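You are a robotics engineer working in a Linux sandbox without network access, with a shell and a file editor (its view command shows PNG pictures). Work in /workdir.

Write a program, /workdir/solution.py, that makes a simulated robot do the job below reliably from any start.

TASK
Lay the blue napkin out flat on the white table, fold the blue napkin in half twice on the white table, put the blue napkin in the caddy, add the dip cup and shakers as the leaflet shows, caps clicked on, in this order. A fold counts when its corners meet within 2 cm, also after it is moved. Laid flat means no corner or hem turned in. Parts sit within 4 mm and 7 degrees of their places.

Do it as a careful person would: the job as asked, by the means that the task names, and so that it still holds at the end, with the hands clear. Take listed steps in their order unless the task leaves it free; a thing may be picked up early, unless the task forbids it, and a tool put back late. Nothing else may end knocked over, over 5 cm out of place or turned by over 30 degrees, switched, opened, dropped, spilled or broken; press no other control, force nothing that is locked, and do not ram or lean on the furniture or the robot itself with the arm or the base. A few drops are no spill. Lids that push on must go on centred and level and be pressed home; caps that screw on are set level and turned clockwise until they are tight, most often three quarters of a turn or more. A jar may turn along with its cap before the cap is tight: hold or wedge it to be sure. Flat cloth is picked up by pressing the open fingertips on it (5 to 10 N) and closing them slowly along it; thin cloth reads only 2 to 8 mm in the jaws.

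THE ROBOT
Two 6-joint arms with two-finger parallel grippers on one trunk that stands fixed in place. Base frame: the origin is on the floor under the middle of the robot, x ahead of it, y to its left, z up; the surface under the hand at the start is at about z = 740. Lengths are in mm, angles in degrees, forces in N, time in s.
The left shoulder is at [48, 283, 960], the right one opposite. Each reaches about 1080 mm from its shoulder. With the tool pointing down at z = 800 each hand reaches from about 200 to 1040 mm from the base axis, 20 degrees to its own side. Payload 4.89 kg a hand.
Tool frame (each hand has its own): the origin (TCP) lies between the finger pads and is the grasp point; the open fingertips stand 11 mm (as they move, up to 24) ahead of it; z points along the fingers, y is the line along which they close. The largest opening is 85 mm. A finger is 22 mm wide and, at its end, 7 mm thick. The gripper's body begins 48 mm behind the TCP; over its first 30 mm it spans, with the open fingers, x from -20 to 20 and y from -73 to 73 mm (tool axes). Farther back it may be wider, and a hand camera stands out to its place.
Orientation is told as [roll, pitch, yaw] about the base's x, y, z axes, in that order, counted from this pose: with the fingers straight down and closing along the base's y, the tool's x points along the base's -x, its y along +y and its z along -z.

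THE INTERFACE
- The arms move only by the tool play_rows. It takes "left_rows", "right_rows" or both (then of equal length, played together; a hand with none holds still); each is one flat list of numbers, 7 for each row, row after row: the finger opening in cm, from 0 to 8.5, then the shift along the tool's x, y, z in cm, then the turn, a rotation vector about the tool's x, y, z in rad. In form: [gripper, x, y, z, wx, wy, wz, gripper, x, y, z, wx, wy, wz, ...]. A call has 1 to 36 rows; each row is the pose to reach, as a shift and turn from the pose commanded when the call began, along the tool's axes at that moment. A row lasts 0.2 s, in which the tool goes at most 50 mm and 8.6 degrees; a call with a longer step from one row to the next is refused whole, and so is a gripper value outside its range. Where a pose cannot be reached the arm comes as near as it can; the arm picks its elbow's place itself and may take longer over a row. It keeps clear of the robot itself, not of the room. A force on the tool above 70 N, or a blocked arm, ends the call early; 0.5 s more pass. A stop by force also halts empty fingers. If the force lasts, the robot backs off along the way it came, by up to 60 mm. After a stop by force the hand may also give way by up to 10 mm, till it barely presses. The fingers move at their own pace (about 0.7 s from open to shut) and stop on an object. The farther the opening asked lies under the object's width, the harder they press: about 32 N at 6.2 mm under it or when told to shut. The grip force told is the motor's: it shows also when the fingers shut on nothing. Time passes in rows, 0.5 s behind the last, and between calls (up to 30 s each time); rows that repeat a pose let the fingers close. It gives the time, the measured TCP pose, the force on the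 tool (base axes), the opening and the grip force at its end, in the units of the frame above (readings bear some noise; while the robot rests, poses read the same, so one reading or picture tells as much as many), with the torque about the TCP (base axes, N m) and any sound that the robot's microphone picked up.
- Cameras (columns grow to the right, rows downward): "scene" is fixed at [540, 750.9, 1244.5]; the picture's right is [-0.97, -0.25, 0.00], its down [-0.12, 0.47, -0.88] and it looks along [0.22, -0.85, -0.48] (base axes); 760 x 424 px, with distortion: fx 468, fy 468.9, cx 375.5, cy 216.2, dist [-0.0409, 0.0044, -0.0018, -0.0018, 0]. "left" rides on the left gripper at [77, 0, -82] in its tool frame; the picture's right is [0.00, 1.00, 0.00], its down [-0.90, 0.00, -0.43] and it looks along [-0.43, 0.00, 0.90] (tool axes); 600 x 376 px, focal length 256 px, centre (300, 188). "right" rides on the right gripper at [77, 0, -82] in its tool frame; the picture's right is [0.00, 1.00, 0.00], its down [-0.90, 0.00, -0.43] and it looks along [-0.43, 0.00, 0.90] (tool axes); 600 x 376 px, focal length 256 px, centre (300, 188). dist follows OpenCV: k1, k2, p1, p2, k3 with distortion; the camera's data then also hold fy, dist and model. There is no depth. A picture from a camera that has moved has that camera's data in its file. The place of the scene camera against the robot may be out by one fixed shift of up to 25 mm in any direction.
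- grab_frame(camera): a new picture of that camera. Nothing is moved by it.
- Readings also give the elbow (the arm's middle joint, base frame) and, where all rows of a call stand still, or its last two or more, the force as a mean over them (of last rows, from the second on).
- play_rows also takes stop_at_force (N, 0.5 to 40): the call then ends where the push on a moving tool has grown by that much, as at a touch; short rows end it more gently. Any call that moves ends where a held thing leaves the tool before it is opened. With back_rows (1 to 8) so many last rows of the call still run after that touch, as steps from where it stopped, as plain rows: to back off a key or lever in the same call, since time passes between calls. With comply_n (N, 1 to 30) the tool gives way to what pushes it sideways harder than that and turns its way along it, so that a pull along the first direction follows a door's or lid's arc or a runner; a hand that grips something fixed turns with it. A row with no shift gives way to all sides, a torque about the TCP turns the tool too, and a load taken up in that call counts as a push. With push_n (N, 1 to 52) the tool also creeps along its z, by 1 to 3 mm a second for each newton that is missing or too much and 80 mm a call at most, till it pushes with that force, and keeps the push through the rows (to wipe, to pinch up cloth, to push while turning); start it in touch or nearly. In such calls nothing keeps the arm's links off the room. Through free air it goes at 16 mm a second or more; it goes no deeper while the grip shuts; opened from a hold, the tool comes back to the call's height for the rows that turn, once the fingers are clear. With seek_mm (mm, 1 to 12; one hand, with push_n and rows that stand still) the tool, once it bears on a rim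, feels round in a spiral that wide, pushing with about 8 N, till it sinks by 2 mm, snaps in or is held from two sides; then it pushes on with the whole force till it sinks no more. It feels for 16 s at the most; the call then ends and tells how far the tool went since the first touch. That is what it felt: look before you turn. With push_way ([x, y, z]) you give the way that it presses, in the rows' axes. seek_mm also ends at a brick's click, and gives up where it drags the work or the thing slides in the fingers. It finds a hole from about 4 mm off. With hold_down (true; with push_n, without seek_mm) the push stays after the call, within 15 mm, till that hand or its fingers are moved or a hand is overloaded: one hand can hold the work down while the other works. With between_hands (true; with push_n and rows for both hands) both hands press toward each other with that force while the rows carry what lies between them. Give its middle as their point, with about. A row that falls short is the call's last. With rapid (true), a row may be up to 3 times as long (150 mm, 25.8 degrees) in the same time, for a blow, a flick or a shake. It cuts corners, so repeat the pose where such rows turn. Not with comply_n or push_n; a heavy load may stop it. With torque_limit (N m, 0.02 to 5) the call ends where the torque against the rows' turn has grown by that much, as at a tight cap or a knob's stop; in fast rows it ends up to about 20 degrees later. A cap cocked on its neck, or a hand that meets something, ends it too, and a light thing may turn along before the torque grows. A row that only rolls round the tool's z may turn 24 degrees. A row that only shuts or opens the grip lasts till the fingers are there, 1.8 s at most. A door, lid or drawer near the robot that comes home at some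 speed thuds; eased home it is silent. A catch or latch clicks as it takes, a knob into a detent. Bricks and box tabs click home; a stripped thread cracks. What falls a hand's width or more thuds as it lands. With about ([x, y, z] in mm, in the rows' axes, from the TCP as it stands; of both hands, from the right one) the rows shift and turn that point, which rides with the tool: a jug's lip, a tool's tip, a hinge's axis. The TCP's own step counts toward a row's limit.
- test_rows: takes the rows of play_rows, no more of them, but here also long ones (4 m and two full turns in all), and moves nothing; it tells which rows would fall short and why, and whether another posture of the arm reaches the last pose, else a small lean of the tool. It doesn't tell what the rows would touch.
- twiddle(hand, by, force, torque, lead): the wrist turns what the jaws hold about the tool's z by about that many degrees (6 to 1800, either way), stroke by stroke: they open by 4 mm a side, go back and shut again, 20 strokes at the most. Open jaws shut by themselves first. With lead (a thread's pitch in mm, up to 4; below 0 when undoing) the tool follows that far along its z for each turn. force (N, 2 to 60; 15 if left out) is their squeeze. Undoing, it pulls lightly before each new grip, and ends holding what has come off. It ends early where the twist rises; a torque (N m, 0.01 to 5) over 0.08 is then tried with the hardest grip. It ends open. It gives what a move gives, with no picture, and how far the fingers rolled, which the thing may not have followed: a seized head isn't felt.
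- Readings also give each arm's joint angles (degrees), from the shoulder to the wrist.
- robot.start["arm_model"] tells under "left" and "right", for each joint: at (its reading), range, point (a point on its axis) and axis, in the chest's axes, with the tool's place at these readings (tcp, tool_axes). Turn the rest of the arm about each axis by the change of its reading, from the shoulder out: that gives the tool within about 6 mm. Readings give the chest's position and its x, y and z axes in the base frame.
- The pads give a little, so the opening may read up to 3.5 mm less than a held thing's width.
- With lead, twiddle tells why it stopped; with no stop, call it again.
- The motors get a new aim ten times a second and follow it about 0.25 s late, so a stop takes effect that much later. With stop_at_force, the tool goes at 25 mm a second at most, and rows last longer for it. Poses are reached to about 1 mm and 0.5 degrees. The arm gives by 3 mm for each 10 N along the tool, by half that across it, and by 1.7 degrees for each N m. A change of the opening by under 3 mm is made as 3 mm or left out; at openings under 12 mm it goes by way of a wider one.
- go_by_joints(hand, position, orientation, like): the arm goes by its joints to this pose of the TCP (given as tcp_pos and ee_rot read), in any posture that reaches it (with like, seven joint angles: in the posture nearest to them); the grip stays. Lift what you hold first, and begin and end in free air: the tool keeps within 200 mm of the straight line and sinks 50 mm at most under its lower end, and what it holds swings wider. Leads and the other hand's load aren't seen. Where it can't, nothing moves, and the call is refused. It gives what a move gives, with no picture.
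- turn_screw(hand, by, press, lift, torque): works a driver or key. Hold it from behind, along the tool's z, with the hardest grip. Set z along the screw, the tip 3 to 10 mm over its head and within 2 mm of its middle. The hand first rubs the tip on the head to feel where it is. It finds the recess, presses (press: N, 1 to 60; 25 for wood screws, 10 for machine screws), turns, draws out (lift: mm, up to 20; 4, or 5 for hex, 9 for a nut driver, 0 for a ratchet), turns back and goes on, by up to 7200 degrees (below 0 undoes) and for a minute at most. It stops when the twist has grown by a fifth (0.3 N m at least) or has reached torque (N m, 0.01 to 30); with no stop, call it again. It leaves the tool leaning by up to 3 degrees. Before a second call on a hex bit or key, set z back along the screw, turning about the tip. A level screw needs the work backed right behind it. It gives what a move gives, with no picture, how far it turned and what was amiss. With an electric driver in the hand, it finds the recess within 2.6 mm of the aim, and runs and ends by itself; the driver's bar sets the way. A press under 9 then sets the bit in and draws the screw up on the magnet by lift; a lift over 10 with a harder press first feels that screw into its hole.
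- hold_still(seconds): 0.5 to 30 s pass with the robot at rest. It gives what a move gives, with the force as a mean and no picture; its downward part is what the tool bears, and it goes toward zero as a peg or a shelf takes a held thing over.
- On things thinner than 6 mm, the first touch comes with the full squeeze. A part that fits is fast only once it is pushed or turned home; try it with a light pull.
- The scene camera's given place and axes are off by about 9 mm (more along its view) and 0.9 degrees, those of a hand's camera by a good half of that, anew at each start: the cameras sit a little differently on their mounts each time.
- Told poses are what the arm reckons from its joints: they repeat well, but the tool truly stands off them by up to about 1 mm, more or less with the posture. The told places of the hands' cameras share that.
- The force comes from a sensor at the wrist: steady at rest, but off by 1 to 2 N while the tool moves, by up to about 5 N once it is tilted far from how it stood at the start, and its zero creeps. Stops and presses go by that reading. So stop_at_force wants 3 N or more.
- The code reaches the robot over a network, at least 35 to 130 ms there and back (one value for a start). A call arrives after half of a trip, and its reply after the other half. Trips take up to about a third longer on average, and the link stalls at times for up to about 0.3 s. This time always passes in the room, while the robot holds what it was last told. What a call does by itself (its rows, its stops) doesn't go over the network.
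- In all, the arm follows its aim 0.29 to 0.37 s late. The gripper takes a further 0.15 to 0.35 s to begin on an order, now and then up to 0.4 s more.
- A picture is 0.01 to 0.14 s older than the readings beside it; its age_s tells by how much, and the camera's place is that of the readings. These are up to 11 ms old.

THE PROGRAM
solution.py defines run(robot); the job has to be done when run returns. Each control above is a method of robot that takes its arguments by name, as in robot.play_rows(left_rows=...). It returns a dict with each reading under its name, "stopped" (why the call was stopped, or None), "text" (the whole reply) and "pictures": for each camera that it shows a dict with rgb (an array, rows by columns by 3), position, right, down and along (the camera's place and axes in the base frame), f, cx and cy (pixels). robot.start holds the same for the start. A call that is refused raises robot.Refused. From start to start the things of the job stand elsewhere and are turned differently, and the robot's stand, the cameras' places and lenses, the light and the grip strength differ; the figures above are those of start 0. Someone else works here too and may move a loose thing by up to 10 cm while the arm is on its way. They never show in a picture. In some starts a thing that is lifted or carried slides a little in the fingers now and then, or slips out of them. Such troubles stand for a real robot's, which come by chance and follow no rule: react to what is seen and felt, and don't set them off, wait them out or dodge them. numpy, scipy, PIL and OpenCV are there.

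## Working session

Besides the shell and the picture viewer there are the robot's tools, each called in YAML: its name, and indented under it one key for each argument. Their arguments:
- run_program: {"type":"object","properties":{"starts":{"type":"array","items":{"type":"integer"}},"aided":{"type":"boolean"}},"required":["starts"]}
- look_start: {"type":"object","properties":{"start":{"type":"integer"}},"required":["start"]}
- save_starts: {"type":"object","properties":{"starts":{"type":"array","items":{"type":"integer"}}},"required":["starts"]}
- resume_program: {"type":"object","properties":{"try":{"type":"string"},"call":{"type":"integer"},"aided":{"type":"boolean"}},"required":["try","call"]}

Start 0 reads:
clock: 0.0
left_tcp_pos: [541.8, 241.9, 987.8]
left_ee_rot: [0.0, -0.1, 0.0]
left_wrist_force: [0.0, 0.0, 0.0]
left_ft_torque: [0.0, 0.0, 0.0]
left_grip_width: 85.2
left_finger_force: 0.0
left_joint angles: [5.2, 4.7, 0.0, 108.4, 113.1, 90.0, 5.2]
left_elbow: [94.1, 410.1, 1384.1]
right_tcp_pos: [665.8, -245.3, 986.1]
right_ee_rot: [0.1, 0.0, 0.2]
right_wrist_force: [0.0, 0.0, 0.0]
right_ft_torque: [0.0, 0.0, 0.0]
right_grip_width: 85.2
right_finger_force: 0.1
right_joint angles: [3.8, 20.2, 0.0, 89.3, 109.5, 89.9, 3.6]
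right_elbow: [205.9, -402.8, 1358.9]
chest position: [-0.1, 0.1, 960.1]
chest axes: [[1.0, 0.0, 0.0], [0.0, 1.0, 0.0], [0.0, 0.0, 1.0]]
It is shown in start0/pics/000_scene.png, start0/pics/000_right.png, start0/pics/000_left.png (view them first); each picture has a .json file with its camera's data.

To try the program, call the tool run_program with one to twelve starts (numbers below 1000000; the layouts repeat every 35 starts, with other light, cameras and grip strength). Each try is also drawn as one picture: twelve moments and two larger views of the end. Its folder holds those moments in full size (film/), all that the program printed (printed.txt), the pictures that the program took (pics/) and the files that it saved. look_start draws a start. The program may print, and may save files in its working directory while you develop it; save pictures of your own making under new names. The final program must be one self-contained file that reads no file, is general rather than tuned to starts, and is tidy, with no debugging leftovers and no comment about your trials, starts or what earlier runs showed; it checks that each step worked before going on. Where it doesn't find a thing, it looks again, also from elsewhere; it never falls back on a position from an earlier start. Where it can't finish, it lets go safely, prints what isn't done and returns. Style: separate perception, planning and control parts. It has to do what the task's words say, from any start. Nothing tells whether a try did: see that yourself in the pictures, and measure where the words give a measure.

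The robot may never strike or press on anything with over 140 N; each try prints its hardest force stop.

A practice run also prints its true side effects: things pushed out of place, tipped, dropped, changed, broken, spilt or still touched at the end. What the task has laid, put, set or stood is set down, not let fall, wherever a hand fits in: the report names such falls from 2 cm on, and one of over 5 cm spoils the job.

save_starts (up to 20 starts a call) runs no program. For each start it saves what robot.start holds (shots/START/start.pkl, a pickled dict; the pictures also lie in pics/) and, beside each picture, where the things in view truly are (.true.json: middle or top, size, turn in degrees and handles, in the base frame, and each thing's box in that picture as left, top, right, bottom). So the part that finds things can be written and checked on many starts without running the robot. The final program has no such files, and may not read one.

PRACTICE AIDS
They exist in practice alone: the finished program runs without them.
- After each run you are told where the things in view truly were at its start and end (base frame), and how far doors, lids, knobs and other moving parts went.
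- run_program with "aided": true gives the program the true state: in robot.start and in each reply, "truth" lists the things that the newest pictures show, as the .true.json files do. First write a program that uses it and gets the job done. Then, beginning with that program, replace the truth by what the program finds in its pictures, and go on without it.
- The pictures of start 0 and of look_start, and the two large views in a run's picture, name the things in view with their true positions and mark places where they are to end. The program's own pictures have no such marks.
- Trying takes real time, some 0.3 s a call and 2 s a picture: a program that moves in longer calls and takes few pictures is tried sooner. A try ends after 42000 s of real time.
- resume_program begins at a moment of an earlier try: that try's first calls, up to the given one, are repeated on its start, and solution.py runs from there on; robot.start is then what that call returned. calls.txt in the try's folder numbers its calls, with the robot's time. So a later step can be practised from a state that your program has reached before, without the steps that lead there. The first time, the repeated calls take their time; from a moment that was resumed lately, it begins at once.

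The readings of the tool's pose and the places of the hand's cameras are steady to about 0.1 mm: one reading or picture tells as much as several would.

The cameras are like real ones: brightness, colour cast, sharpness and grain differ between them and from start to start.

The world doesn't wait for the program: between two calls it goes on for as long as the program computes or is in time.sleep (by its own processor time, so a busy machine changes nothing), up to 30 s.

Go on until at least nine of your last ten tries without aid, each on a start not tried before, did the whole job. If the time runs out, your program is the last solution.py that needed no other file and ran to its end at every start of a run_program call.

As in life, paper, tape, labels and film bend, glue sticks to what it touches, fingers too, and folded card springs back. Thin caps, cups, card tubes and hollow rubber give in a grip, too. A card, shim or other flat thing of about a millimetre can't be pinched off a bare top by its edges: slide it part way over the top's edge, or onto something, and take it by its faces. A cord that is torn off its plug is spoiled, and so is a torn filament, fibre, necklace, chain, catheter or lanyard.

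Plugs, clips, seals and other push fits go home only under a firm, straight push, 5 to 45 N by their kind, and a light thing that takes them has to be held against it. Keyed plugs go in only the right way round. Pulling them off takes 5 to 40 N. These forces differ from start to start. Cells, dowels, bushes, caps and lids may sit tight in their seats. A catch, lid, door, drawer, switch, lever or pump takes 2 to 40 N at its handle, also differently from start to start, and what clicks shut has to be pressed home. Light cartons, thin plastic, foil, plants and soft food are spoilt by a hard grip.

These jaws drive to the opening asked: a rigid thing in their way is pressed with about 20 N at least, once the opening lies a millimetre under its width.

```bash
cd /workdir; ls -laR . | head -50; cat start0/pics/*.json; nproc; free -g
```

```text
.:
total 16
drwxr-xr-x  4 agent agent 4096 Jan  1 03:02 .
drwxr-xr-x 22 root  root  4096 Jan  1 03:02 ..
drwxr-xr-x  2 agent agent 4096 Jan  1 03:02 pics
drwxr-xr-x  3 agent agent 4096 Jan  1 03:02 start0

./pics:
total 8
drwxr-xr-x 2 agent agent 4096 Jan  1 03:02 .
drwxr-xr-x 4 agent agent 4096 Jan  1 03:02 ..

./start0:
total 12
drwxr-xr-x 3 agent agent 4096 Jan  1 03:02 .
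drwxr-xr-x 4 agent agent 4096 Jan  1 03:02 ..
drwxr-xr-x 2 agent agent 4096 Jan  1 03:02 pics

./start0/pics:
total 1044
drwxr-xr-x 2 agent agent   4096 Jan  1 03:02 .
drwxr-xr-x 3 agent agent   4096 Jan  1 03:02 ..
-rw-r--r-- 1 agent agent    193 Jan  1  1970 000_left.json
-rw-r--r-- 1 agent agent 259105 Jan  1  1970 000_left.png
-rw-r--r-- 1 agent agent    191 Jan  1  1970 000_right.json
-rw-r--r-- 1 agent agent 311094 Jan  1  1970 000_right.png
-rw-r--r-- 1 agent agent    276 Jan  1  1970 000_scene.json
-rw-r--r-- 1 agent agent 473855 Jan  1  1970 000_scene.png
{"position": [463.8, 242.1, 1068.1], "right": [0.0002, 1.0, 0.0007], "down": [0.9025, -0.0006, 0.4306], "along": [0.4306, 0.0005, -0.9025], "f": 255.5, "cx": 300.0, "cy": 188.0, "age_s": 0.041}{"position": [589.1, -245.3, 1068.5], "right": [-0.003, 1.0, 0.0023], "down": [0.903, 0.0018, 0.4297], "along": [0.4297, 0.0034, -0.903], "f": 255.5, "cx": 300.0, "cy": 188.0, "age_s": 0.033}{"position": [540.0, 750.9, 1244.5], "right": [-0.9671, -0.2545, 0.0], "down": [-0.1231, 0.468, -0.8751], "along": [0.2227, -0.8463, -0.4839], "f": 468.0, "cx": 375.5, "cy": 216.2, "fy": 468.9, "dist": [-0.0409, 0.0044, -0.0018, -0.0018, 0], "model": "radial", "age_s": 0.057}2
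               total        used        free      shared  buff/cache   available
Mem:               3           0           3           0           0           3
Swap:              0           0           0
```

View /workdir/start0/pics/000_scene.png

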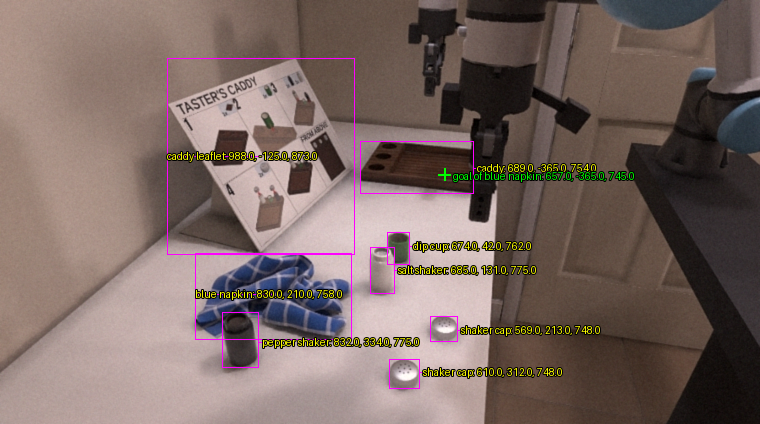

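View /workdir/start0/pics/000_right.png

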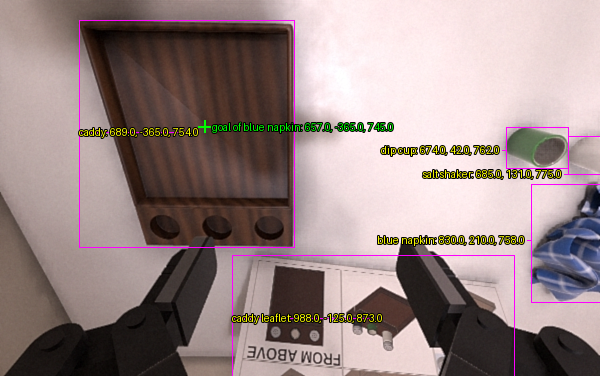

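View /workdir/start0/pics/000_left.png

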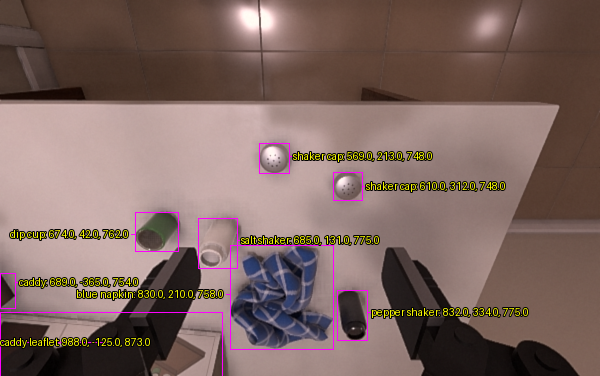

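save_starts:
  starts: [0,1,2,3,4,5,6,7,8,9,10,11,12,13,14,15,16,17,18,19]

```text
shots/0: start.pkl, pics/000_scene.true.json, pics/000_right.true.json, pics/000_left.true.json
shots/1: start.pkl, pics/000_scene.true.json, pics/000_right.true.json, pics/000_left.true.json
shots/2: start.pkl, pics/000_scene.true.json, pics/000_right.true.json, pics/000_left.true.json
shots/3: start.pkl, pics/000_scene.true.json, pics/000_right.true.json, pics/000_left.true.json
shots/4: start.pkl, pics/000_scene.true.json, pics/000_right.true.json, pics/000_left.true.json
shots/5: start.pkl, pics/000_scene.true.json, pics/000_right.true.json, pics/000_left.true.json
shots/6: start.pkl, pics/000_scene.true.json, pics/000_right.true.json, pics/000_left.true.json
shots/7: start.pkl, pics/000_scene.true.json, pics/000_right.true.json, pics/000_left.true.json
shots/8: start.pkl, pics/000_scene.true.json, pics/000_right.true.json, pics/000_left.true.json
shots/9: start.pkl, pics/000_scene.true.json, pics/000_right.true.json, pics/000_left.true.json
shots/10: start.pkl, pics/000_scene.true.json, pics/000_right.true.json, pics/000_left.true.json
shots/11: start.pkl, pics/000_scene.true.json, pics/000_right.true.json, pics/000_left.true.json
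shots/12: start.pkl, pics/000_scene.true.json, pics/000_right.true.json, pics/000_left.true.json
shots/13: start.pkl, pics/000_scene.true.json, pics/000_right.true.json, pics/000_left.true.json
shots/14: start.pkl, pics/000_scene.true.json, pics/000_right.true.json, pics/000_left.true.json
shots/15: start.pkl, pics/000_scene.true.json, pics/000_right.true.json, pics/000_left.true.json
shots/16: start.pkl, pics/000_scene.true.json, pics/000_right.true.json, pics/000_left.true.json
shots/17: start.pkl, pics/000_scene.true.json, pics/000_right.true.json, pics/000_left.true.json
shots/18: start.pkl, pics/000_scene.true.json, pics/000_right.true.json, pics/000_left.true.json
shots/19: start.pkl, pics/000_scene.true.json, pics/000_right.true.json, pics/000_left.true.json
```

look_start:
  start: 1

```text
clock: 0.0
left_tcp_pos: [705.8, 354.2, 993.2]
left_ee_rot: [0.0, 0.0, 0.0]
left_wrist_force: [0.0, 0.0, 0.0]
left_ft_torque: [0.0, 0.0, 0.0]
left_grip_width: 85.2
left_finger_force: 0.0
left_joint angles: [-6.1, 22.3, 0.0, 85.2, 107.5, 90.0, -6.1]
left_elbow: [221.2, 430.0, 1352.8]
right_tcp_pos: [540.1, -150.8, 996.3]
right_ee_rot: [0.0, 0.0, 0.0]
right_wrist_force: [0.0, 0.0, 0.0]
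right_ft_torque: [0.0, 0.0, 0.0]
right_grip_width: 85.2
right_finger_force: 0.0
right_joint angles: [15.2, 9.2, 0.0, 101.9, 111.1, 90.0, 15.2]
right_elbow: [124.2, -395.1, 1380.0]
chest position: [0.0, -0.2, 960.0]
chest axes: [[1.0, 0.0, 0.0], [0.0, 1.0, 0.0], [0.0, 0.0, 1.0]]
pictures: runs/002_start1/pics/000_scene.png, runs/002_start1/pics/000_right.png, runs/002_start1/pics/000_left.png
```

```bash
cd /workdir; ls shots/0 shots/0/pics; cat shots/0/pics/*.true.json; python3 -c "
import pickle
d=pickle.load(open('shots/0/start.pkl','rb'))
for k,v in d.items():
    if k=='pictures':
        for c,p in v.items():
            print(c,{a:(b if a!='rgb' else b.shape) for a,b in p.items()})
    else: print(k,repr(v))
"; python3 -c "import cv2,scipy,numpy,sys;print(cv2.__version__,scipy.__version__,numpy.__version__,sys.version)"; pip list 2>/dev/null
```

```text
shots/0:
pics
start.pkl

shots/0/pics:
000_left.json
000_left.png
000_left.true.json
000_right.json
000_right.png
000_right.true.json
000_scene.json
000_scene.png
000_scene.true.json
{"time_s": 0.0, "things": [{"name": "blue napkin", "centre": [830.0, 210.0, 758.0], "corners": [[920.0, 301.0, 755.0], [721.0, 273.0, 751.0], [730.0, 156.0, 755.0], [926.0, 158.0, 741.0]], "top_z": 801.0, "own_corners": [[736.0, 257.0, 741.0], [730.0, 156.0, 755.0], [926.0, 158.0, 741.0], [888.0, 310.0, 741.0]], "lies_open": 0.26, "box": [230, 245, 333, 349]}, {"name": "white table", "top": [820.0, -55.0, 740.0], "size": [626.0, 1240.0], "yaw": 0.0}, {"name": "caddy", "top": [657.0, -365.0, 745.0], "size": [204.0, 204.0], "yaw": -90.0}, {"name": "salt shaker", "centre": [685.0, 131.0, 775.0], "size": [40.0, 40.0, 70.0], "yaw": -175.0, "tilt": 0, "foot_top_z": [740.0, 810.0], "box": [198, 218, 237, 268]}, {"name": "pepper shaker", "centre":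 [832.0, 334.0, 775.0], "size": [40.0, 40.0, 70.0], "yaw": -172.0, "tilt": 0, "foot_top_z": [740.0, 810.0], "box": [337, 290, 367, 340]}, {"name": "dip cup", "centre": [674.0, 42.0, 762.0], "size": [40.0, 40.0, 44.0], "yaw": -76.0, "tilt": 0, "foot_top_z": [740.0, 784.0], "box": [135, 212, 178, 251]}, {"name": "shaker cap", "centre": [569.0, 213.0, 748.0], "size": [39.0, 39.0, 16.0], "yaw": 74.0, "tilt": 0, "foot_top_z": [740.0, 756.0], "box": [259, 143, 289, 173]}, {"name": "shaker cap", "centre": [610.0, 312.0, 748.0], "size": [39.0, 39.0, 16.0], "yaw": -175.0, "tilt": 0, "foot_top_z": [740.0, 756.0], "box": [333, 172, 362, 200]}, {"name": "caddy", "centre": [689.0, -365.0, 754.0], "size": [216.0, 280.0, 28.0], "yaw": -90.0, "tilt": 0, "foot_top_z": [740.0, 768.0], "box": [0, 273, 15, 308]}, {"name": "caddy leaflet", "centre": [988.0, -125.0, 873.0], "size": [420.0, 193.0, 265.0], "yaw": -98.0, "tilt": 0, "foot_top_z": [740.0, 1005.0], "box": [0, 312, 222, 376]}]}{"time_s": 0.0, "things": [{"name": "blue napkin", "centre": [830.0, 210.0, 758.0], "corners": [[920.0, 301.0, 755.0], [721.0, 273.0, 751.0], [730.0, 156.0, 755.0], [926.0, 158.0, 741.0]], "top_z": 801.0, "own_corners": [[736.0, 257.0, 741.0], [730.0, 156.0, 755.0], [926.0, 158.0, 741.0], [888.0, 310.0, 741.0]], "lies_open": 0.26, "box": [531, 184, 600, 302]}, {"name": "white table", "top": [820.0, -55.0, 740.0], "size": [626.0, 1240.0], "yaw": 0.0}, {"name": "caddy", "top": [657.0, -365.0, 745.0], "size": [204.0, 204.0], "yaw": -90.0}, {"name": "salt shaker", "centre": [685.0, 131.0, 775.0], "size": [40.0, 40.0, 70.0], "yaw": -175.0, "tilt": 0, "foot_top_z": [740.0, 810.0], "box": [568, 136, 600, 174]}, {"name": "pepper shaker", "centre": [832.0, 334.0, 775.0], "size": [40.0, 40.0, 70.0], "yaw": -172.0, "tilt":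 0, "foot_top_z": [740.0, 810.0]}, {"name": "dip cup", "centre": [674.0, 42.0, 762.0], "size": [40.0, 40.0, 44.0], "yaw": -76.0, "tilt": 0, "foot_top_z": [740.0, 784.0], "box": [506, 127, 568, 168]}, {"name": "shaker cap", "centre": [569.0, 213.0, 748.0], "size": [39.0, 39.0, 16.0], "yaw": 74.0, "tilt": 0, "foot_top_z": [740.0, 756.0]}, {"name": "shaker cap", "centre": [610.0, 312.0, 748.0], "size": [39.0, 39.0, 16.0], "yaw": -175.0, "tilt": 0, "foot_top_z": [740.0, 756.0]}, {"name": "caddy", "centre": [689.0, -365.0, 754.0], "size": [216.0, 280.0, 28.0], "yaw": -90.0, "tilt": 0, "foot_top_z": [740.0, 768.0], "box": [79, 20, 294, 247]}, {"name": "caddy leaflet", "centre": [988.0, -125.0, 873.0], "size": [420.0, 193.0, 265.0], "yaw": -98.0, "tilt": 0, "foot_top_z": [740.0, 1005.0], "box": [232, 255, 514, 376]}]}{"time_s": 0.0, "things": [{"name": "blue napkin", "centre": [830.0, 210.0, 758.0], "corners": [[920.0, 301.0, 755.0], [721.0, 273.0, 751.0], [730.0, 156.0, 755.0], [926.0, 158.0, 741.0]], "top_z": 801.0, "own_corners": [[736.0, 257.0, 741.0], [730.0, 156.0, 755.0], [926.0, 158.0, 741.0], [888.0, 310.0, 741.0]], "lies_open": 0.26, "box": [195, 253, 351, 339]}, {"name": "white table", "top": [820.0, -55.0, 740.0], "size": [626.0, 1240.0], "yaw": 0.0}, {"name": "caddy", "top": [657.0, -365.0, 745.0], "size": [204.0, 204.0], "yaw": -90.0}, {"name": "salt shaker", "centre": [685.0, 131.0, 775.0], "size": [40.0, 40.0, 70.0], "yaw": -175.0, "tilt": 0, "foot_top_z": [740.0, 810.0], "box": [370, 247, 394, 293]}, {"name": "pepper shaker", "centre": [832.0, 334.0, 775.0], "size": [40.0, 40.0, 70.0], "yaw": -172.0, "tilt": 0, "foot_top_z": [740.0, 810.0], "box": [222, 312, 258, 367]}, {"name": "dip cup", "centre": [674.0, 42.0, 762.0], "size": [40.0, 40.0, 44.0], "yaw": -76.0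, "tilt": 0, "foot_top_z": [740.0, 784.0], "box": [387, 232, 409, 264]}, {"name": "shaker cap", "centre": [569.0, 213.0, 748.0], "size": [39.0, 39.0, 16.0], "yaw": 74.0, "tilt": 0, "foot_top_z": [740.0, 756.0], "box": [430, 316, 457, 341]}, {"name": "shaker cap", "centre": [610.0, 312.0, 748.0], "size": [39.0, 39.0, 16.0], "yaw": -175.0, "tilt": 0, "foot_top_z": [740.0, 756.0], "box": [389, 359, 419, 388]}, {"name": "caddy", "centre": [689.0, -365.0, 754.0], "size": [216.0, 280.0, 28.0], "yaw": -90.0, "tilt": 0, "foot_top_z": [740.0, 768.0], "box": [360, 141, 473, 193]}, {"name": "caddy leaflet", "centre": [988.0, -125.0, 873.0], "size": [420.0, 193.0, 265.0], "yaw": -98.0, "tilt": 0, "foot_top_z": [740.0, 1005.0], "box": [167, 58, 354, 254]}]}stopped None
text 'clock: 0.0\nleft_tcp_pos: [541.8, 241.9, 987.8]\nleft_ee_rot: [0.0, -0.1, 0.0]\nleft_wrist_force: [0.0, 0.0, 0.0]\nleft_ft_torque: [0.0, 0.0, 0.0]\nleft_grip_width: 85.2\nleft_finger_force: 0.0\nleft_joint angles: [5.2, 4.7, 0.0, 108.4, 113.1, 90.0, 5.2]\nleft_elbow: [94.1, 410.1, 1384.1]\nright_tcp_pos: [665.8, -245.3, 986.1]\nright_ee_rot: [0.1, 0.0, 0.2]\nright_wrist_force: [0.0, 0.0, 0.0]\nright_ft_torque: [0.0, 0.0, 0.0]\nright_grip_width: 85.2\nright_finger_force: 0.1\nright_joint angles: [3.8, 20.2, 0.0, 89.3, 109.5, 89.9, 3.6]\nright_elbow: [205.9, -402.8, 1358.9]\nchest position: [-0.1, 0.1, 960.1]\nchest axes: [[1.0, 0.0, 0.0], [0.0, 1.0, 0.0], [0.0, 0.0, 1.0]]'
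clock 0.0
left_tcp_pos [541.8, 241.9, 987.8]
left_ee_rot [0.0, -0.1, 0.0]
left_wrist_force [0.0, 0.0, 0.0]
left_ft_torque [0.0, 0.0, 0.0]
left_grip_width 85.2
left_finger_force 0.0
left_joint angles [5.2, 4.7, 0.0, 108.4, 113.1, 90.0, 5.2]
left_elbow [94.1, 410.1, 1384.1]
right_tcp_pos [665.8, -245.3, 986.1]
right_ee_rot [0.1, 0.0, 0.2]
right_wrist_force [0.0, 0.0, 0.0]
right_ft_torque [0.0, 0.0, 0.0]
right_grip_width 85.2
right_finger_force 0.1
right_joint angles [3.8, 20.2, 0.0, 89.3, 109.5, 89.9, 3.6]
right_elbow [205.9, -402.8, 1358.9]
chest position [-0.1, 0.1, 960.1]
chest axes [[1.0, 0.0, 0.0], [0.0, 1.0, 0.0], [0.0, 0.0, 1.0]]
scene {'position': array([ 540. ,  750.9, 1244.5]), 'right': array([-0.9671, -0.2545,  0.    ]), 'down': array([-0.1231,  0.468 , -0.8751]), 'along': array([ 0.2227, -0.8463, -0.4839]), 'f': 468.0, 'cx': 375.5, 'cy': 216.2, 'fy': 468.9, 'dist': array([-0.0409,  0.0044, -0.0018, -0.0018,  0.    ]), 'model': 'radial', 'age_s': 0.057, 'rgb': (424, 760, 3)}
right {'position': array([ 589.1, -245.3, 1068.5]), 'right': array([-0.003 ,  1.    ,  0.0023]), 'down': array([0.903 , 0.0018, 0.4297]), 'along': array([ 0.4297,  0.0034, -0.903 ]), 'f': 255.5, 'cx': 300.0, 'cy': 188.0, 'age_s': 0.033, 'rgb': (376, 600, 3)}
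left {'position': array([ 463.8,  242.1, 1068.1]), 'right': array([2.e-04, 1.e+00, 7.e-04]), 'down': array([ 9.025e-01, -6.000e-04,  4.306e-01]), 'along': array([ 4.306e-01,  5.000e-04, -9.025e-01]), 'f': 255.5, 'cx': 300.0, 'cy': 188.0, 'age_s': 0.041, 'rgb': (376, 600, 3)}
arm_model {'left': {'at': [5.16, 4.72, 0.0, 108.37, 113.15, 89.98, 5.16], 'range': [[-170.0, 170.0], [-95.0, 112.0], [0.0, 0.0], [2.0, 164.0], [-66.0, 273.0], [-170.0, 170.0], [-175.0, 175.0]], 'point': [[60.0, 420.0, 0.0], [47.6, 282.6, 0.0], [47.6, 282.6, 0.0], [94.2, 409.9, 423.6], [453.3, 377.4, 269.9], [441.9, 250.9, 269.9], [541.6, 241.9, 170.0]], 'axis': [[0.0, 0.0, -1.0], [0.09, 0.9959, 0.0], [0.0, 0.0, 0.0], [0.09, 0.9959, 0.0], [-0.09, -0.9959, 0.0], [0.9959, -0.09, 0.0011], [-0.0011, 0.0004, 1.0]], 'slides': [False, False, False, False, False, False, False], 'tcp': [541.8, 241.8, 27.9], 'tool_axes': [[-1.0, 0.0001, -0.0011], [0.0001, 1.0, -0.0004], [0.0011, -0.0004, -1.0]]}, 'right': {'at': [3.79, 20.15, 0.0, 89.35, 109.52, 89.93, 3.61], 'range': [[-170.0, 170.0], [-95.0, 112.0], [0.0, 0.0], [2.0, 164.0], [-66.0, 273.0], [-170.0, 170.0], [-175.0, 175.0]], 'point': [[60.0, -420.0, 0.0], [50.9, -282.3, 0.0], [50.9, -282.3, 0.0], [205.7, -403.3, 399.0], [574.4, -378.9, 268.1], [566.0, -252.2, 268.1], [665.8, -245.4, 168.1]], 'axis': [[0.0, 0.0, 1.0], [-0.0661, 0.9978, 0.0], [0.0, 0.0, 0.0], [-0.0661, 0.9978, 0.0], [0.0661, -0.9978, 0.0], [-0.9978, -0.0661, -0.0003], [0.0003, 0.0012, -1.0]], 'slides': [False, False, False, False, False, False, False], 'tcp': [665.8, -245.3, 26.1], 'tool_axes': [[-1.0, -0.0032, -0.0003], [-0.0032, 1.0, 0.0012], [0.0003, 0.0012, -1.0]]}}
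4.12.0 1.16.1 2.3.5 3.13.15 (main, Aug  5 2026, 12:25:43) [GCC 15.3.0]
```

save_starts:
  starts: [20,21,22,23,24,25,26,27,28,29,30,31,32,33,34]

```text
shots/20: start.pkl, pics/000_scene.true.json, pics/000_right.true.json, pics/000_left.true.json
shots/21: start.pkl, pics/000_scene.true.json, pics/000_right.true.json, pics/000_left.true.json
shots/22: start.pkl, pics/000_scene.true.json, pics/000_right.true.json, pics/000_left.true.json
shots/23: start.pkl, pics/000_scene.true.json, pics/000_right.true.json, pics/000_left.true.json
shots/24: start.pkl, pics/000_scene.true.json, pics/000_right.true.json, pics/000_left.true.json
shots/25: start.pkl, pics/000_scene.true.json, pics/000_right.true.json, pics/000_left.true.json
shots/26: start.pkl, pics/000_scene.true.json, pics/000_right.true.json, pics/000_left.true.json
shots/27: start.pkl, pics/000_scene.true.json, pics/000_right.true.json, pics/000_left.true.json
shots/28: start.pkl, pics/000_scene.true.json, pics/000_right.true.json, pics/000_left.true.json
shots/29: start.pkl, pics/000_scene.true.json, pics/000_right.true.json, pics/000_left.true.json
shots/30: start.pkl, pics/000_scene.true.json, pics/000_right.true.json, pics/000_left.true.json
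shots/31: start.pkl, pics/000_scene.true.json, pics/000_right.true.json, pics/000_left.true.json
shots/32: start.pkl, pics/000_scene.true.json, pics/000_right.true.json, pics/000_left.true.json
shots/33: start.pkl, pics/000_scene.true.json, pics/000_right.true.json, pics/000_left.true.json
shots/34: start.pkl, pics/000_scene.true.json, pics/000_right.true.json, pics/000_left.true.json
```

View /workdir/runs/002_start1/pics/000_scene.png

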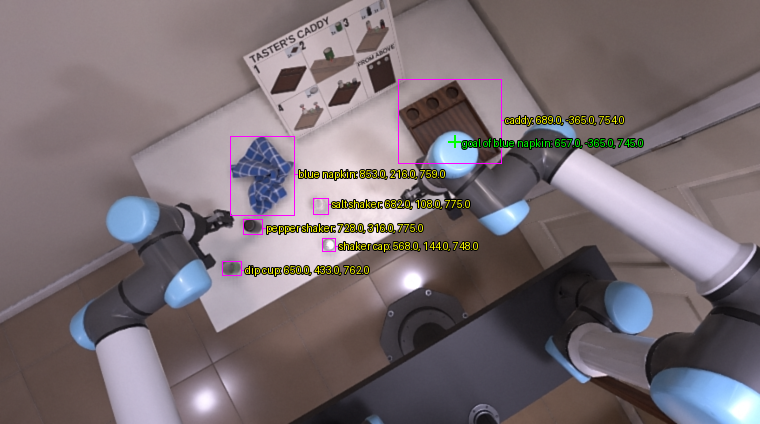

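```bash
cd /workdir; mkdir -p dev; cat > dev/sheet.py <<'E'
import pickle,cv2,numpy as np,json
for cam in ['scene','left','right']:
  for part in range(3):
    ims=[]
    for s in range(part*12,min(35,part*12+12)):
        d=pickle.load(open(f'shots/{s}/start.pkl','rb'))
        im=d['pictures'][cam]['rgb'][:,:,::-1].copy()
        im=cv2.resize(im,(600,360))
        cv2.putText(im,str(s),(5,25),0,0.9,(0,255,0),2)
        ims.append(im)
    while len(ims)<12: ims.append(ims[0]*0)
    cv2.imwrite(f'dev/sheet_{cam}_{part}.jpg',np.vstack([np.hstack(ims[i*3:i*3+3]) for i in range(4)]))
for s in range(35):
    T={}
    for cam in ['scene','left','right']:
        caps=[]
        for t in json.load(open(f'shots/{s}/pics/000_{cam}.true.json'))['things']:
            k=t['name']+('_top' if 'top' in t else '')
            if k=='shaker cap': k+=str(t['centre'][:2])
            T[k]=t
    d=pickle.load(open(f'shots/{s}/start.pkl','rb'))
    print(s,'cam',d['pictures']['scene']['position'],d['pictures']['scene']['rgb'].shape, d['pictures']['left']['rgb'].shape, d['pictures']['left']['f'])
    print('   ',' | '.join(f"{k[:12]} {[int(x) for x in t.get('centre',t.get('top'))]} "+(f"{[int(x) for x in t['size']]} {t['yaw']}" if 'cad' in k or 'table' in k else '')+(f"{t['lies_open']} {t['top_z']}" if 'nap' in k else '') for k,t in T.items()))
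E
python3 dev/sheet.py
```

```text
0 cam [ 540.   750.9 1244.5] (424, 760, 3) (376, 600, 3) 255.5
    blue napkin [830, 210, 758] 0.26 801.0 | white table_ [820, -55, 740] [626, 1240] 0.0 | caddy_top [657, -365, 745] [204, 204] -90.0 | salt shaker [685, 131, 775]  | pepper shake [832, 334, 775]  | dip cup [674, 42, 762]  | shaker cap[5 [569, 213, 748]  | shaker cap[6 [610, 312, 748]  | caddy [689, -365, 754] [216, 280, 28] -90.0 | caddy leafle [988, -125, 873] [420, 193, 265] -98.0
1 cam [ 462.9   50.8 1832.1] (424, 760, 3) (376, 600, 3) 255.5
    blue napkin [853, 216, 759] 0.26 797.0 | white table_ [820, -55, 740] [626, 1240] 0.0 | caddy_top [657, -365, 745] [204, 204] -90.0 | salt shaker [682, 108, 775]  | pepper shake [728, 316, 775]  | dip cup [650, 433, 762]  | shaker cap[8 [815, 425, 748]  | shaker cap[5 [568, 144, 748]  | caddy [689, -365, 754] [216, 280, 28] -90.0
2 cam [ 165.5 -154.5 2076.5] (424, 760, 3) (376, 600, 3) 255.5
    blue napkin [868, 221, 757] 0.23 800.0 | white table_ [820, -55, 740] [626, 1240] 0.0 | caddy_top [657, -365, 745] [204, 204] -90.0 | salt shaker [717, 418, 775]  | pepper shake [587, 121, 775]  | dip cup [563, 305, 762]  | shaker cap[6 [681, 334, 748]  | shaker cap[7 [766, 302, 748]  | caddy [689, -365, 754] [216, 280, 28] -90.0
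3 cam [ 264.5 -339.4 2099.7] (424, 760, 3) (376, 600, 3) 255.5
    blue napkin [796, 136, 757] 0.25 801.0 | white table_ [820, -105, 740] [626, 1240] 0.0 | caddy_top [657, -415, 745] [204, 204] -90.0 | salt shaker [846, 278, 775]  | pepper shake [553, 413, 775]  | dip cup [670, 398, 762]  | shaker cap[5 [578, 220, 748]  | shaker cap[6 [607, 93, 748]  | caddy [689, -415, 754] [216, 280, 28] -90.0
4 cam [ 372.8  595.4 1588.4] (424, 760, 3) (376, 600, 3) 255.5
    blue napkin [769, 245, 760] 0.21 798.0 | white table_ [820, -55, 740] [626, 1240] 0.0 | caddy_top [657, -365, 745] [204, 204] -90.0 | salt shaker [583, 75, 775]  | pepper shake [588, 328, 775]  | dip cup [655, 320, 762]  | shaker cap[7 [732, 464, 748]  | shaker cap[7 [730, 302, 748]  | caddy [689, -365, 754] [216, 280, 28] -90.0
5 cam [  62.2 -591.7 1360.6] (424, 760, 3) (376, 600, 3) 255.5
    blue napkin [845, 195, 759] 0.2 791.0 | white table_ [820, -105, 740] [626, 1240] 0.0 | caddy_top [657, -415, 745] [204, 204] -90.0 | salt shaker [585, 295, 775]  | pepper shake [657, 178, 775]  | dip cup [568, 129, 762]  | shaker cap[7 [746, 319, 748]  | shaker cap[6 [668, 301, 748]  | caddy [689, -415, 754] [216, 280, 28] -90.0 | caddy leafle [954, -236, 873] [420, 193, 265] -93.0
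6 cam [ 159.8 1216.  1937.8] (424, 760, 3) (376, 600, 3) 255.5
    blue napkin [883, 245, 757] 0.23 797.0 | white table_ [820, -55, 740] [626, 1240] 0.0 | caddy_top [657, -365, 745] [204, 204] -90.0 | salt shaker [640, 305, 775]  | pepper shake [625, 385, 775]  | dip cup [728, 316, 762]  | shaker cap[5 [590, 135, 748]  | shaker cap[7 [760, 431, 748]  | caddy [689, -365, 754] [216, 280, 28] -90.0 | caddy leafle [974, -118, 873] [420, 193, 265] -99.0
7 cam [ 392.1 -242.1 1824.8] (424, 760, 3) (376, 600, 3) 255.5
    blue napkin [855, 162, 758] 0.22 797.0 | white table_ [820, -105, 740] [626, 1240] 0.0 | caddy_top [657, -415, 745] [204, 204] -90.0 | salt shaker [744, 384, 775]  | pepper shake [643, 82, 775]  | dip cup [581, 405, 762]  | shaker cap[6 [618, -35, 748]  | shaker cap[7 [759, 447, 748]  | caddy [689, -415, 754] [216, 280, 28] -90.0
8 cam [  36.1 1038.2 2103.7] (424, 760, 3) (376, 600, 3) 255.5
    blue napkin [843, 373, 758] 0.23 799.0 | white table_ [820, 45, 740] [626, 1240] 0.0 | caddy_top [657, -265, 745] [204, 204] -90.0 | salt shaker [687, 131, 775]  | pepper shake [648, 309, 775]  | dip cup [665, 394, 762]  | shaker cap[6 [691, 495, 748]  | shaker cap[5 [534, 457, 748]  | caddy [689, -265, 754] [216, 280, 28] -90.0
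9 cam [ 429.7  -43.7 1782.3] (424, 760, 3) (376, 600, 3) 255.5
    blue napkin [872, 252, 757] 0.24 800.0 | white table_ [820, -55, 740] [626, 1240] 0.0 | caddy_top [657, -365, 745] [204, 204] -90.0 | salt shaker [578, 218, 775]  | pepper shake [590, 370, 775]  | dip cup [658, 217, 762]  | shaker cap[6 [680, 24, 748]  | shaker cap[6 [698, 353, 748]  | caddy [689, -365, 754] [216, 280, 28] -90.0 | caddy leafle [943, -203, 873] [420, 193, 265] -90.0
10 cam [  77.4  689.1 1073.2] (424, 760, 3) (376, 600, 3) 255.5
    blue napkin [797, 195, 756] 0.23 793.0 | white table_ [820, -55, 740] [626, 1240] 0.0 | caddy_top [657, -365, 745] [204, 204] -90.0 | salt shaker [709, 419, 775]  | pepper shake [616, 208, 775]  | dip cup [658, 280, 762]  | shaker cap[6 [629, 452, 748]  | shaker cap[5 [557, 324, 748]  | caddy [689, -365, 754] [216, 280, 28] -90.0
11 cam [ 194.3  165.1 2091.4] (424, 760, 3) (376, 600, 3) 255.5
    blue napkin [859, 220, 756] 0.25 807.0 | white table_ [820, -55, 740] [626, 1240] 0.0 | caddy_top [657, -365, 745] [204, 204] -90.0 | salt shaker [714, 103, 775]  | pepper shake [724, 339, 775]  | dip cup [580, 348, 762]  | shaker cap[6 [634, 436, 748]  | shaker cap[6 [664, 228, 748]  | caddy [689, -365, 754] [216, 280, 28] -90.0
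12 cam [  99.8 1258.7 1888.7] (424, 760, 3) (376, 600, 3) 255.5
    blue napkin [830, 210, 758] 0.26 801.0 | white table_ [820, -55, 740] [626, 1240] 0.0 | caddy_top [657, -365, 745] [204, 204] -90.0 | salt shaker [794, 356, 775]  | pepper shake [671, 239, 775]  | dip cup [621, 85, 762]  | shaker cap[5 [596, 250, 748]  | shaker cap[5 [568, 457, 748]  | caddy [689, -365, 754] [216, 280, 28] -90.0
13 cam [ 154.5 1110.5 2022.8] (424, 760, 3) (376, 600, 3) 255.5
    blue napkin [885, 180, 757] 0.24 790.0 | white table_ [820, -105, 740] [626, 1240] 0.0 | caddy_top [657, -415, 745] [204, 204] -90.0 | salt shaker [721, 399, 775]  | pepper shake [915, 354, 775]  | dip cup [777, 311, 762]  | shaker cap[5 [558, 268, 748]  | shaker cap[6 [604, 119, 748]  | caddy [689, -415, 754] [216, 280, 28] -90.0
14 cam [ 424.7 -110.7 1841.2] (424, 760, 3) (376, 600, 3) 255.5
    blue napkin [822, 139, 758] 0.22 808.0 | white table_ [820, -155, 740] [626, 1240] 0.0 | caddy_top [657, -465, 745] [204, 204] -90.0 | salt shaker [651, 403, 775]  | pepper shake [728, 224, 775]  | dip cup [671, 292, 762]  | shaker cap[5 [589, 347, 748]  | shaker cap[6 [697, 22, 748]  | caddy [689, -465, 754] [216, 280, 28] -90.0 | caddy leafle [971, -208, 873] [420, 193, 265] -88.0
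15 cam [ 3.3340e+02 -8.0000e-01  2.1471e+03] (424, 760, 3) (376, 600, 3) 255.5
    blue napkin [830, 260, 758] 0.26 801.0 | white table_ [820, -5, 740] [626, 1240] 0.0 | caddy_top [657, -315, 745] [204, 204] -90.0 | salt shaker [729, 132, 775]  | pepper shake [610, 223, 775]  | dip cup [633, 431, 762]  | shaker cap[9 [911, 399, 748]  | shaker cap[6 [640, 321, 748]  | caddy [689, -315, 754] [216, 280, 28] -90.0
16 cam [ 446.9   -0.  1791.2] (424, 760, 3) (376, 600, 3) 255.5
    blue napkin [798, 276, 760] 0.21 801.0 | white table_ [820, -5, 740] [626, 1240] 0.0 | caddy_top [657, -315, 745] [204, 204] -90.0 | salt shaker [629, 223, 775]  | pepper shake [655, 430, 775]  | dip cup [880, 410, 762]  | shaker cap[6 [656, 329, 748]  | shaker cap[7 [727, 389, 748]  | caddy [689, -315, 754] [216, 280, 28] -90.0
17 cam [  13.8  960.7 2081.1] (424, 760, 3) (376, 600, 3) 255.5
    blue napkin [830, 210, 758] 0.26 801.0 | white table_ [820, -55, 740] [626, 1240] 0.0 | caddy_top [657, -365, 745] [204, 204] -90.0 | salt shaker [702, 105, 775]  | pepper shake [569, 255, 775]  | dip cup [636, 37, 762]  | shaker cap[6 [623, 392, 748]  | shaker cap[6 [689, 332, 748]  | caddy [689, -365, 754] [216, 280, 28] -90.0 | caddy leafle [1035, -177, 873] [420, 193, 265] -88.0
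18 cam [-652.2 1055.1 2252.2] (424, 760, 3) (376, 600, 3) 255.5
    blue napkin [830, 210, 758] 0.26 801.0 | white table_ [820, -55, 740] [626, 1240] 0.0 | caddy_top [657, -365, 745] [204, 204] -90.0 | salt shaker [596, 304, 775]  | pepper shake [801, 415, 775]  | dip cup [635, 212, 762]  | shaker cap[7 [754, 309, 748]  | shaker cap[6 [677, 330, 748]  | caddy [689, -365, 754] [216, 280, 28] -90.0 | caddy leafle [1001, -205, 873] [420, 193, 265] -84.0
19 cam [ 251.3 1779.2 2086.7] (424, 760, 3) (376, 600, 3) 255.5
    blue napkin [884, 207, 757] 0.28 793.0 | white table_ [820, -105, 740] [626, 1240] 0.0 | caddy_top [657, -415, 745] [204, 204] -90.0 | salt shaker [614, 320, 775]  | pepper shake [866, 373, 775]  | dip cup [685, 288, 762]  | shaker cap[5 [565, 427, 748]  | shaker cap[7 [730, 17, 748]  | caddy [689, -415, 754] [216, 280, 28] -90.0
20 cam [ 287.   419.7 1623.2] (424, 760, 3) (376, 600, 3) 255.5
    blue napkin [803, 202, 761] 0.25 804.0 | white table_ [820, -55, 740] [626, 1240] 0.0 | caddy_top [657, -365, 745] [204, 204] -90.0 | salt shaker [571, 388, 775]  | pepper shake [622, 133, 775]  | dip cup [656, 347, 762]  | shaker cap[6 [649, 230, 748]  | shaker cap[8 [827, 398, 748]  | caddy [689, -365, 754] [216, 280, 28] -90.0 | caddy leafle [1017, -137, 873] [420, 193, 265] -90.0
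21 cam [ 410.2 -185.8 1782. ] (424, 760, 3) (376, 600, 3) 255.5
    blue napkin [866, 225, 759] 0.24 799.0 | white table_ [820, -55, 740] [626, 1240] 0.0 | caddy_top [657, -365, 745] [204, 204] -90.0 | salt shaker [579, 423, 775]  | pepper shake [671, 83, 775]  | dip cup [600, 145, 762]  | shaker cap[7 [797, 355, 748]  | shaker cap[6 [686, 313, 748]  | caddy [689, -365, 754] [216, 280, 28] -90.0
22 cam [ 309.5  -15.  1809.3] (424, 760, 3) (376, 600, 3) 255.5
    blue napkin [769, 195, 757] 0.27 796.0 | white table_ [820, -5, 740] [626, 1240] 0.0 | caddy_top [657, -315, 745] [204, 204] -90.0 | salt shaker [615, 510, 775]  | pepper shake [628, 202, 775]  | dip cup [633, 271, 762]  | shaker cap[7 [789, 375, 748]  | shaker cap[8 [861, 534, 748]  | caddy [689, -315, 754] [216, 280, 28] -90.0
23 cam [  96.1 1017.3 2021.5] (424, 760, 3) (376, 600, 3) 255.5
    blue napkin [849, 227, 759] 0.24 798.0 | white table_ [820, -55, 740] [626, 1240] 0.0 | caddy_top [657, -365, 745] [204, 204] -90.0 | salt shaker [669, 358, 775]  | pepper shake [666, 238, 775]  | dip cup [816, 320, 762]  | shaker cap[6 [600, 284, 748]  | shaker cap[6 [690, 18, 748]  | caddy [689, -365, 754] [216, 280, 28] -90.0
24 cam [ 436.1   58.7 1795. ] (424, 760, 3) (376, 600, 3) 255.5
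    blue napkin [877, 319, 756] 0.24 790.0 | white table_ [820, -5, 740] [626, 1240] 0.0 | caddy_top [657, -315, 745] [204, 204] -90.0 | salt shaker [558, 289, 775]  | pepper shake [661, 349, 775]  | dip cup [804, 445, 762]  | shaker cap[5 [566, 397, 748]  | shaker cap[6 [668, 159, 748]  | caddy [689, -315, 754] [216, 280, 28] -90.0 | caddy leafle [954, -49, 873] [420, 193, 265] -91.0
25 cam [ 239.9   70.4 2114.6] (424, 760, 3) (376, 600, 3) 255.5
    blue napkin [847, 238, 758] 0.24 796.0 | white table_ [820, -55, 740] [626, 1240] 0.0 | caddy_top [657, -365, 745] [204, 204] -90.0 | salt shaker [666, 317, 775]  | pepper shake [665, 28, 775]  | dip cup [641, 136, 762]  | shaker cap[5 [593, 296, 748]  | shaker cap[8 [859, 388, 748]  | caddy [689, -365, 754] [216, 280, 28] -90.0 | caddy leafle [991, -85, 873] [420, 193, 265] -84.0
26 cam [   7.1 1120.  2019. ] (424, 760, 3) (376, 600, 3) 255.5
    blue napkin [842, 239, 759] 0.25 802.0 | white table_ [820, -55, 740] [626, 1240] 0.0 | caddy_top [657, -365, 745] [204, 204] -90.0 | salt shaker [646, 114, 775]  | pepper shake [674, 424, 775]  | dip cup [662, 203, 762]  | shaker cap[7 [722, 339, 748]  | shaker cap[6 [667, 486, 748]  | caddy [689, -365, 754] [216, 280, 28] -90.0
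27 cam [ 396.5  -61.9 1799.2] (424, 760, 3) (376, 600, 3) 255.5
    blue napkin [830, 210, 758] 0.26 801.0 | white table_ [820, -55, 740] [626, 1240] 0.0 | caddy_top [657, -365, 745] [204, 204] -90.0 | salt shaker [731, 101, 775]  | pepper shake [934, 335, 775]  | dip cup [916, 401, 762]  | shaker cap[6 [636, 323, 748]  | shaker cap[7 [774, 422, 748]  | caddy [689, -365, 754] [216, 280, 28] -90.0
28 cam [ 418.9    6.3 1819.4] (424, 760, 3) (376, 600, 3) 255.5
    blue napkin [853, 222, 760] 0.23 808.0 | white table_ [820, -105, 740] [626, 1240] 0.0 | caddy_top [657, -415, 745] [204, 204] -90.0 | salt shaker [588, 128, 775]  | pepper shake [555, 409, 775]  | dip cup [660, 328, 762]  | shaker cap[6 [678, 129, 748]  | shaker cap[7 [760, 351, 748]  | caddy [689, -415, 754] [216, 280, 28] -90.0
29 cam [  76.9 1048.1 1353.8] (424, 760, 3) (376, 600, 3) 255.5
    blue napkin [850, 237, 759] 0.22 796.0 | white table_ [820, -55, 740] [626, 1240] 0.0 | caddy_top [657, -365, 745] [204, 204] -90.0 | salt shaker [767, 353, 775]  | pepper shake [623, 349, 775]  | dip cup [712, 111, 762]  | shaker cap[5 [561, 455, 748]  | shaker cap[6 [630, 246, 748]  | caddy [689, -365, 754] [216, 280, 28] -90.0
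30 cam [ 353.8 -205.6 1758. ] (424, 760, 3) (376, 600, 3) 255.5
    blue napkin [856, 215, 757] 0.23 797.0 | white table_ [820, -55, 740] [626, 1240] 0.0 | caddy_top [657, -365, 745] [204, 204] -90.0 | salt shaker [676, 42, 775]  | pepper shake [656, 410, 775]  | dip cup [564, 221, 762]  | shaker cap[7 [714, 309, 748]  | shaker cap[6 [612, 140, 748]  | caddy [689, -365, 754] [216, 280, 28] -90.0
31 cam [  33.6  867.  1214.4] (424, 760, 3) (376, 600, 3) 255.5
    blue napkin [849, 117, 756] 0.26 797.0 | white table_ [820, -155, 740] [626, 1240] 0.0 | caddy_top [657, -465, 745] [204, 204] -90.0 | salt shaker [695, 255, 775]  | pepper shake [687, 183, 775]  | dip cup [695, -22, 762]  | shaker cap[5 [574, 228, 748]  | shaker cap[6 [640, 91, 748]  | caddy [689, -465, 754] [216, 280, 28] -90.0
32 cam [ 285.9 -221.9 2113.5] (424, 760, 3) (376, 600, 3) 255.5
    blue napkin [845, 236, 759] 0.24 799.0 | white table_ [820, -55, 740] [626, 1240] 0.0 | caddy_top [657, -365, 745] [204, 204] -90.0 | salt shaker [575, 215, 775]  | pepper shake [559, 335, 775]  | dip cup [604, 139, 762]  | shaker cap[6 [692, 187, 748]  | shaker cap[6 [638, 431, 748]  | caddy [689, -365, 754] [216, 280, 28] -90.0 | caddy leafle [963, -95, 873] [420, 193, 265] -86.0
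33 cam [ 381.3   -3.6 1807.5] (424, 760, 3) (376, 600, 3) 255.5
    blue napkin [853, 256, 759] 0.19 799.0 | white table_ [820, -55, 740] [626, 1240] 0.0 | caddy_top [657, -365, 745] [204, 204] -90.0 | salt shaker [569, 280, 775]  | pepper shake [745, 329, 775]  | dip cup [653, 452, 762]  | shaker cap[5 [561, 101, 748]  | shaker cap[6 [666, 188, 748]  | caddy [689, -365, 754] [216, 280, 28] -90.0
34 cam [  91.9  733.4 1238.4] (424, 760, 3) (376, 600, 3) 255.5
    blue napkin [846, 382, 759] 0.29 799.0 | white table_ [820, 45, 740] [626, 1240] 0.0 | caddy_top [657, -265, 745] [204, 204] -90.0 | salt shaker [564, 271, 775]  | pepper shake [557, 454, 775]  | dip cup [651, 345, 762]  | shaker cap[6 [693, 542, 748]  | shaker cap[7 [747, 413, 748]  | caddy [689, -265, 754] [216, 280, 28] -90.0
```

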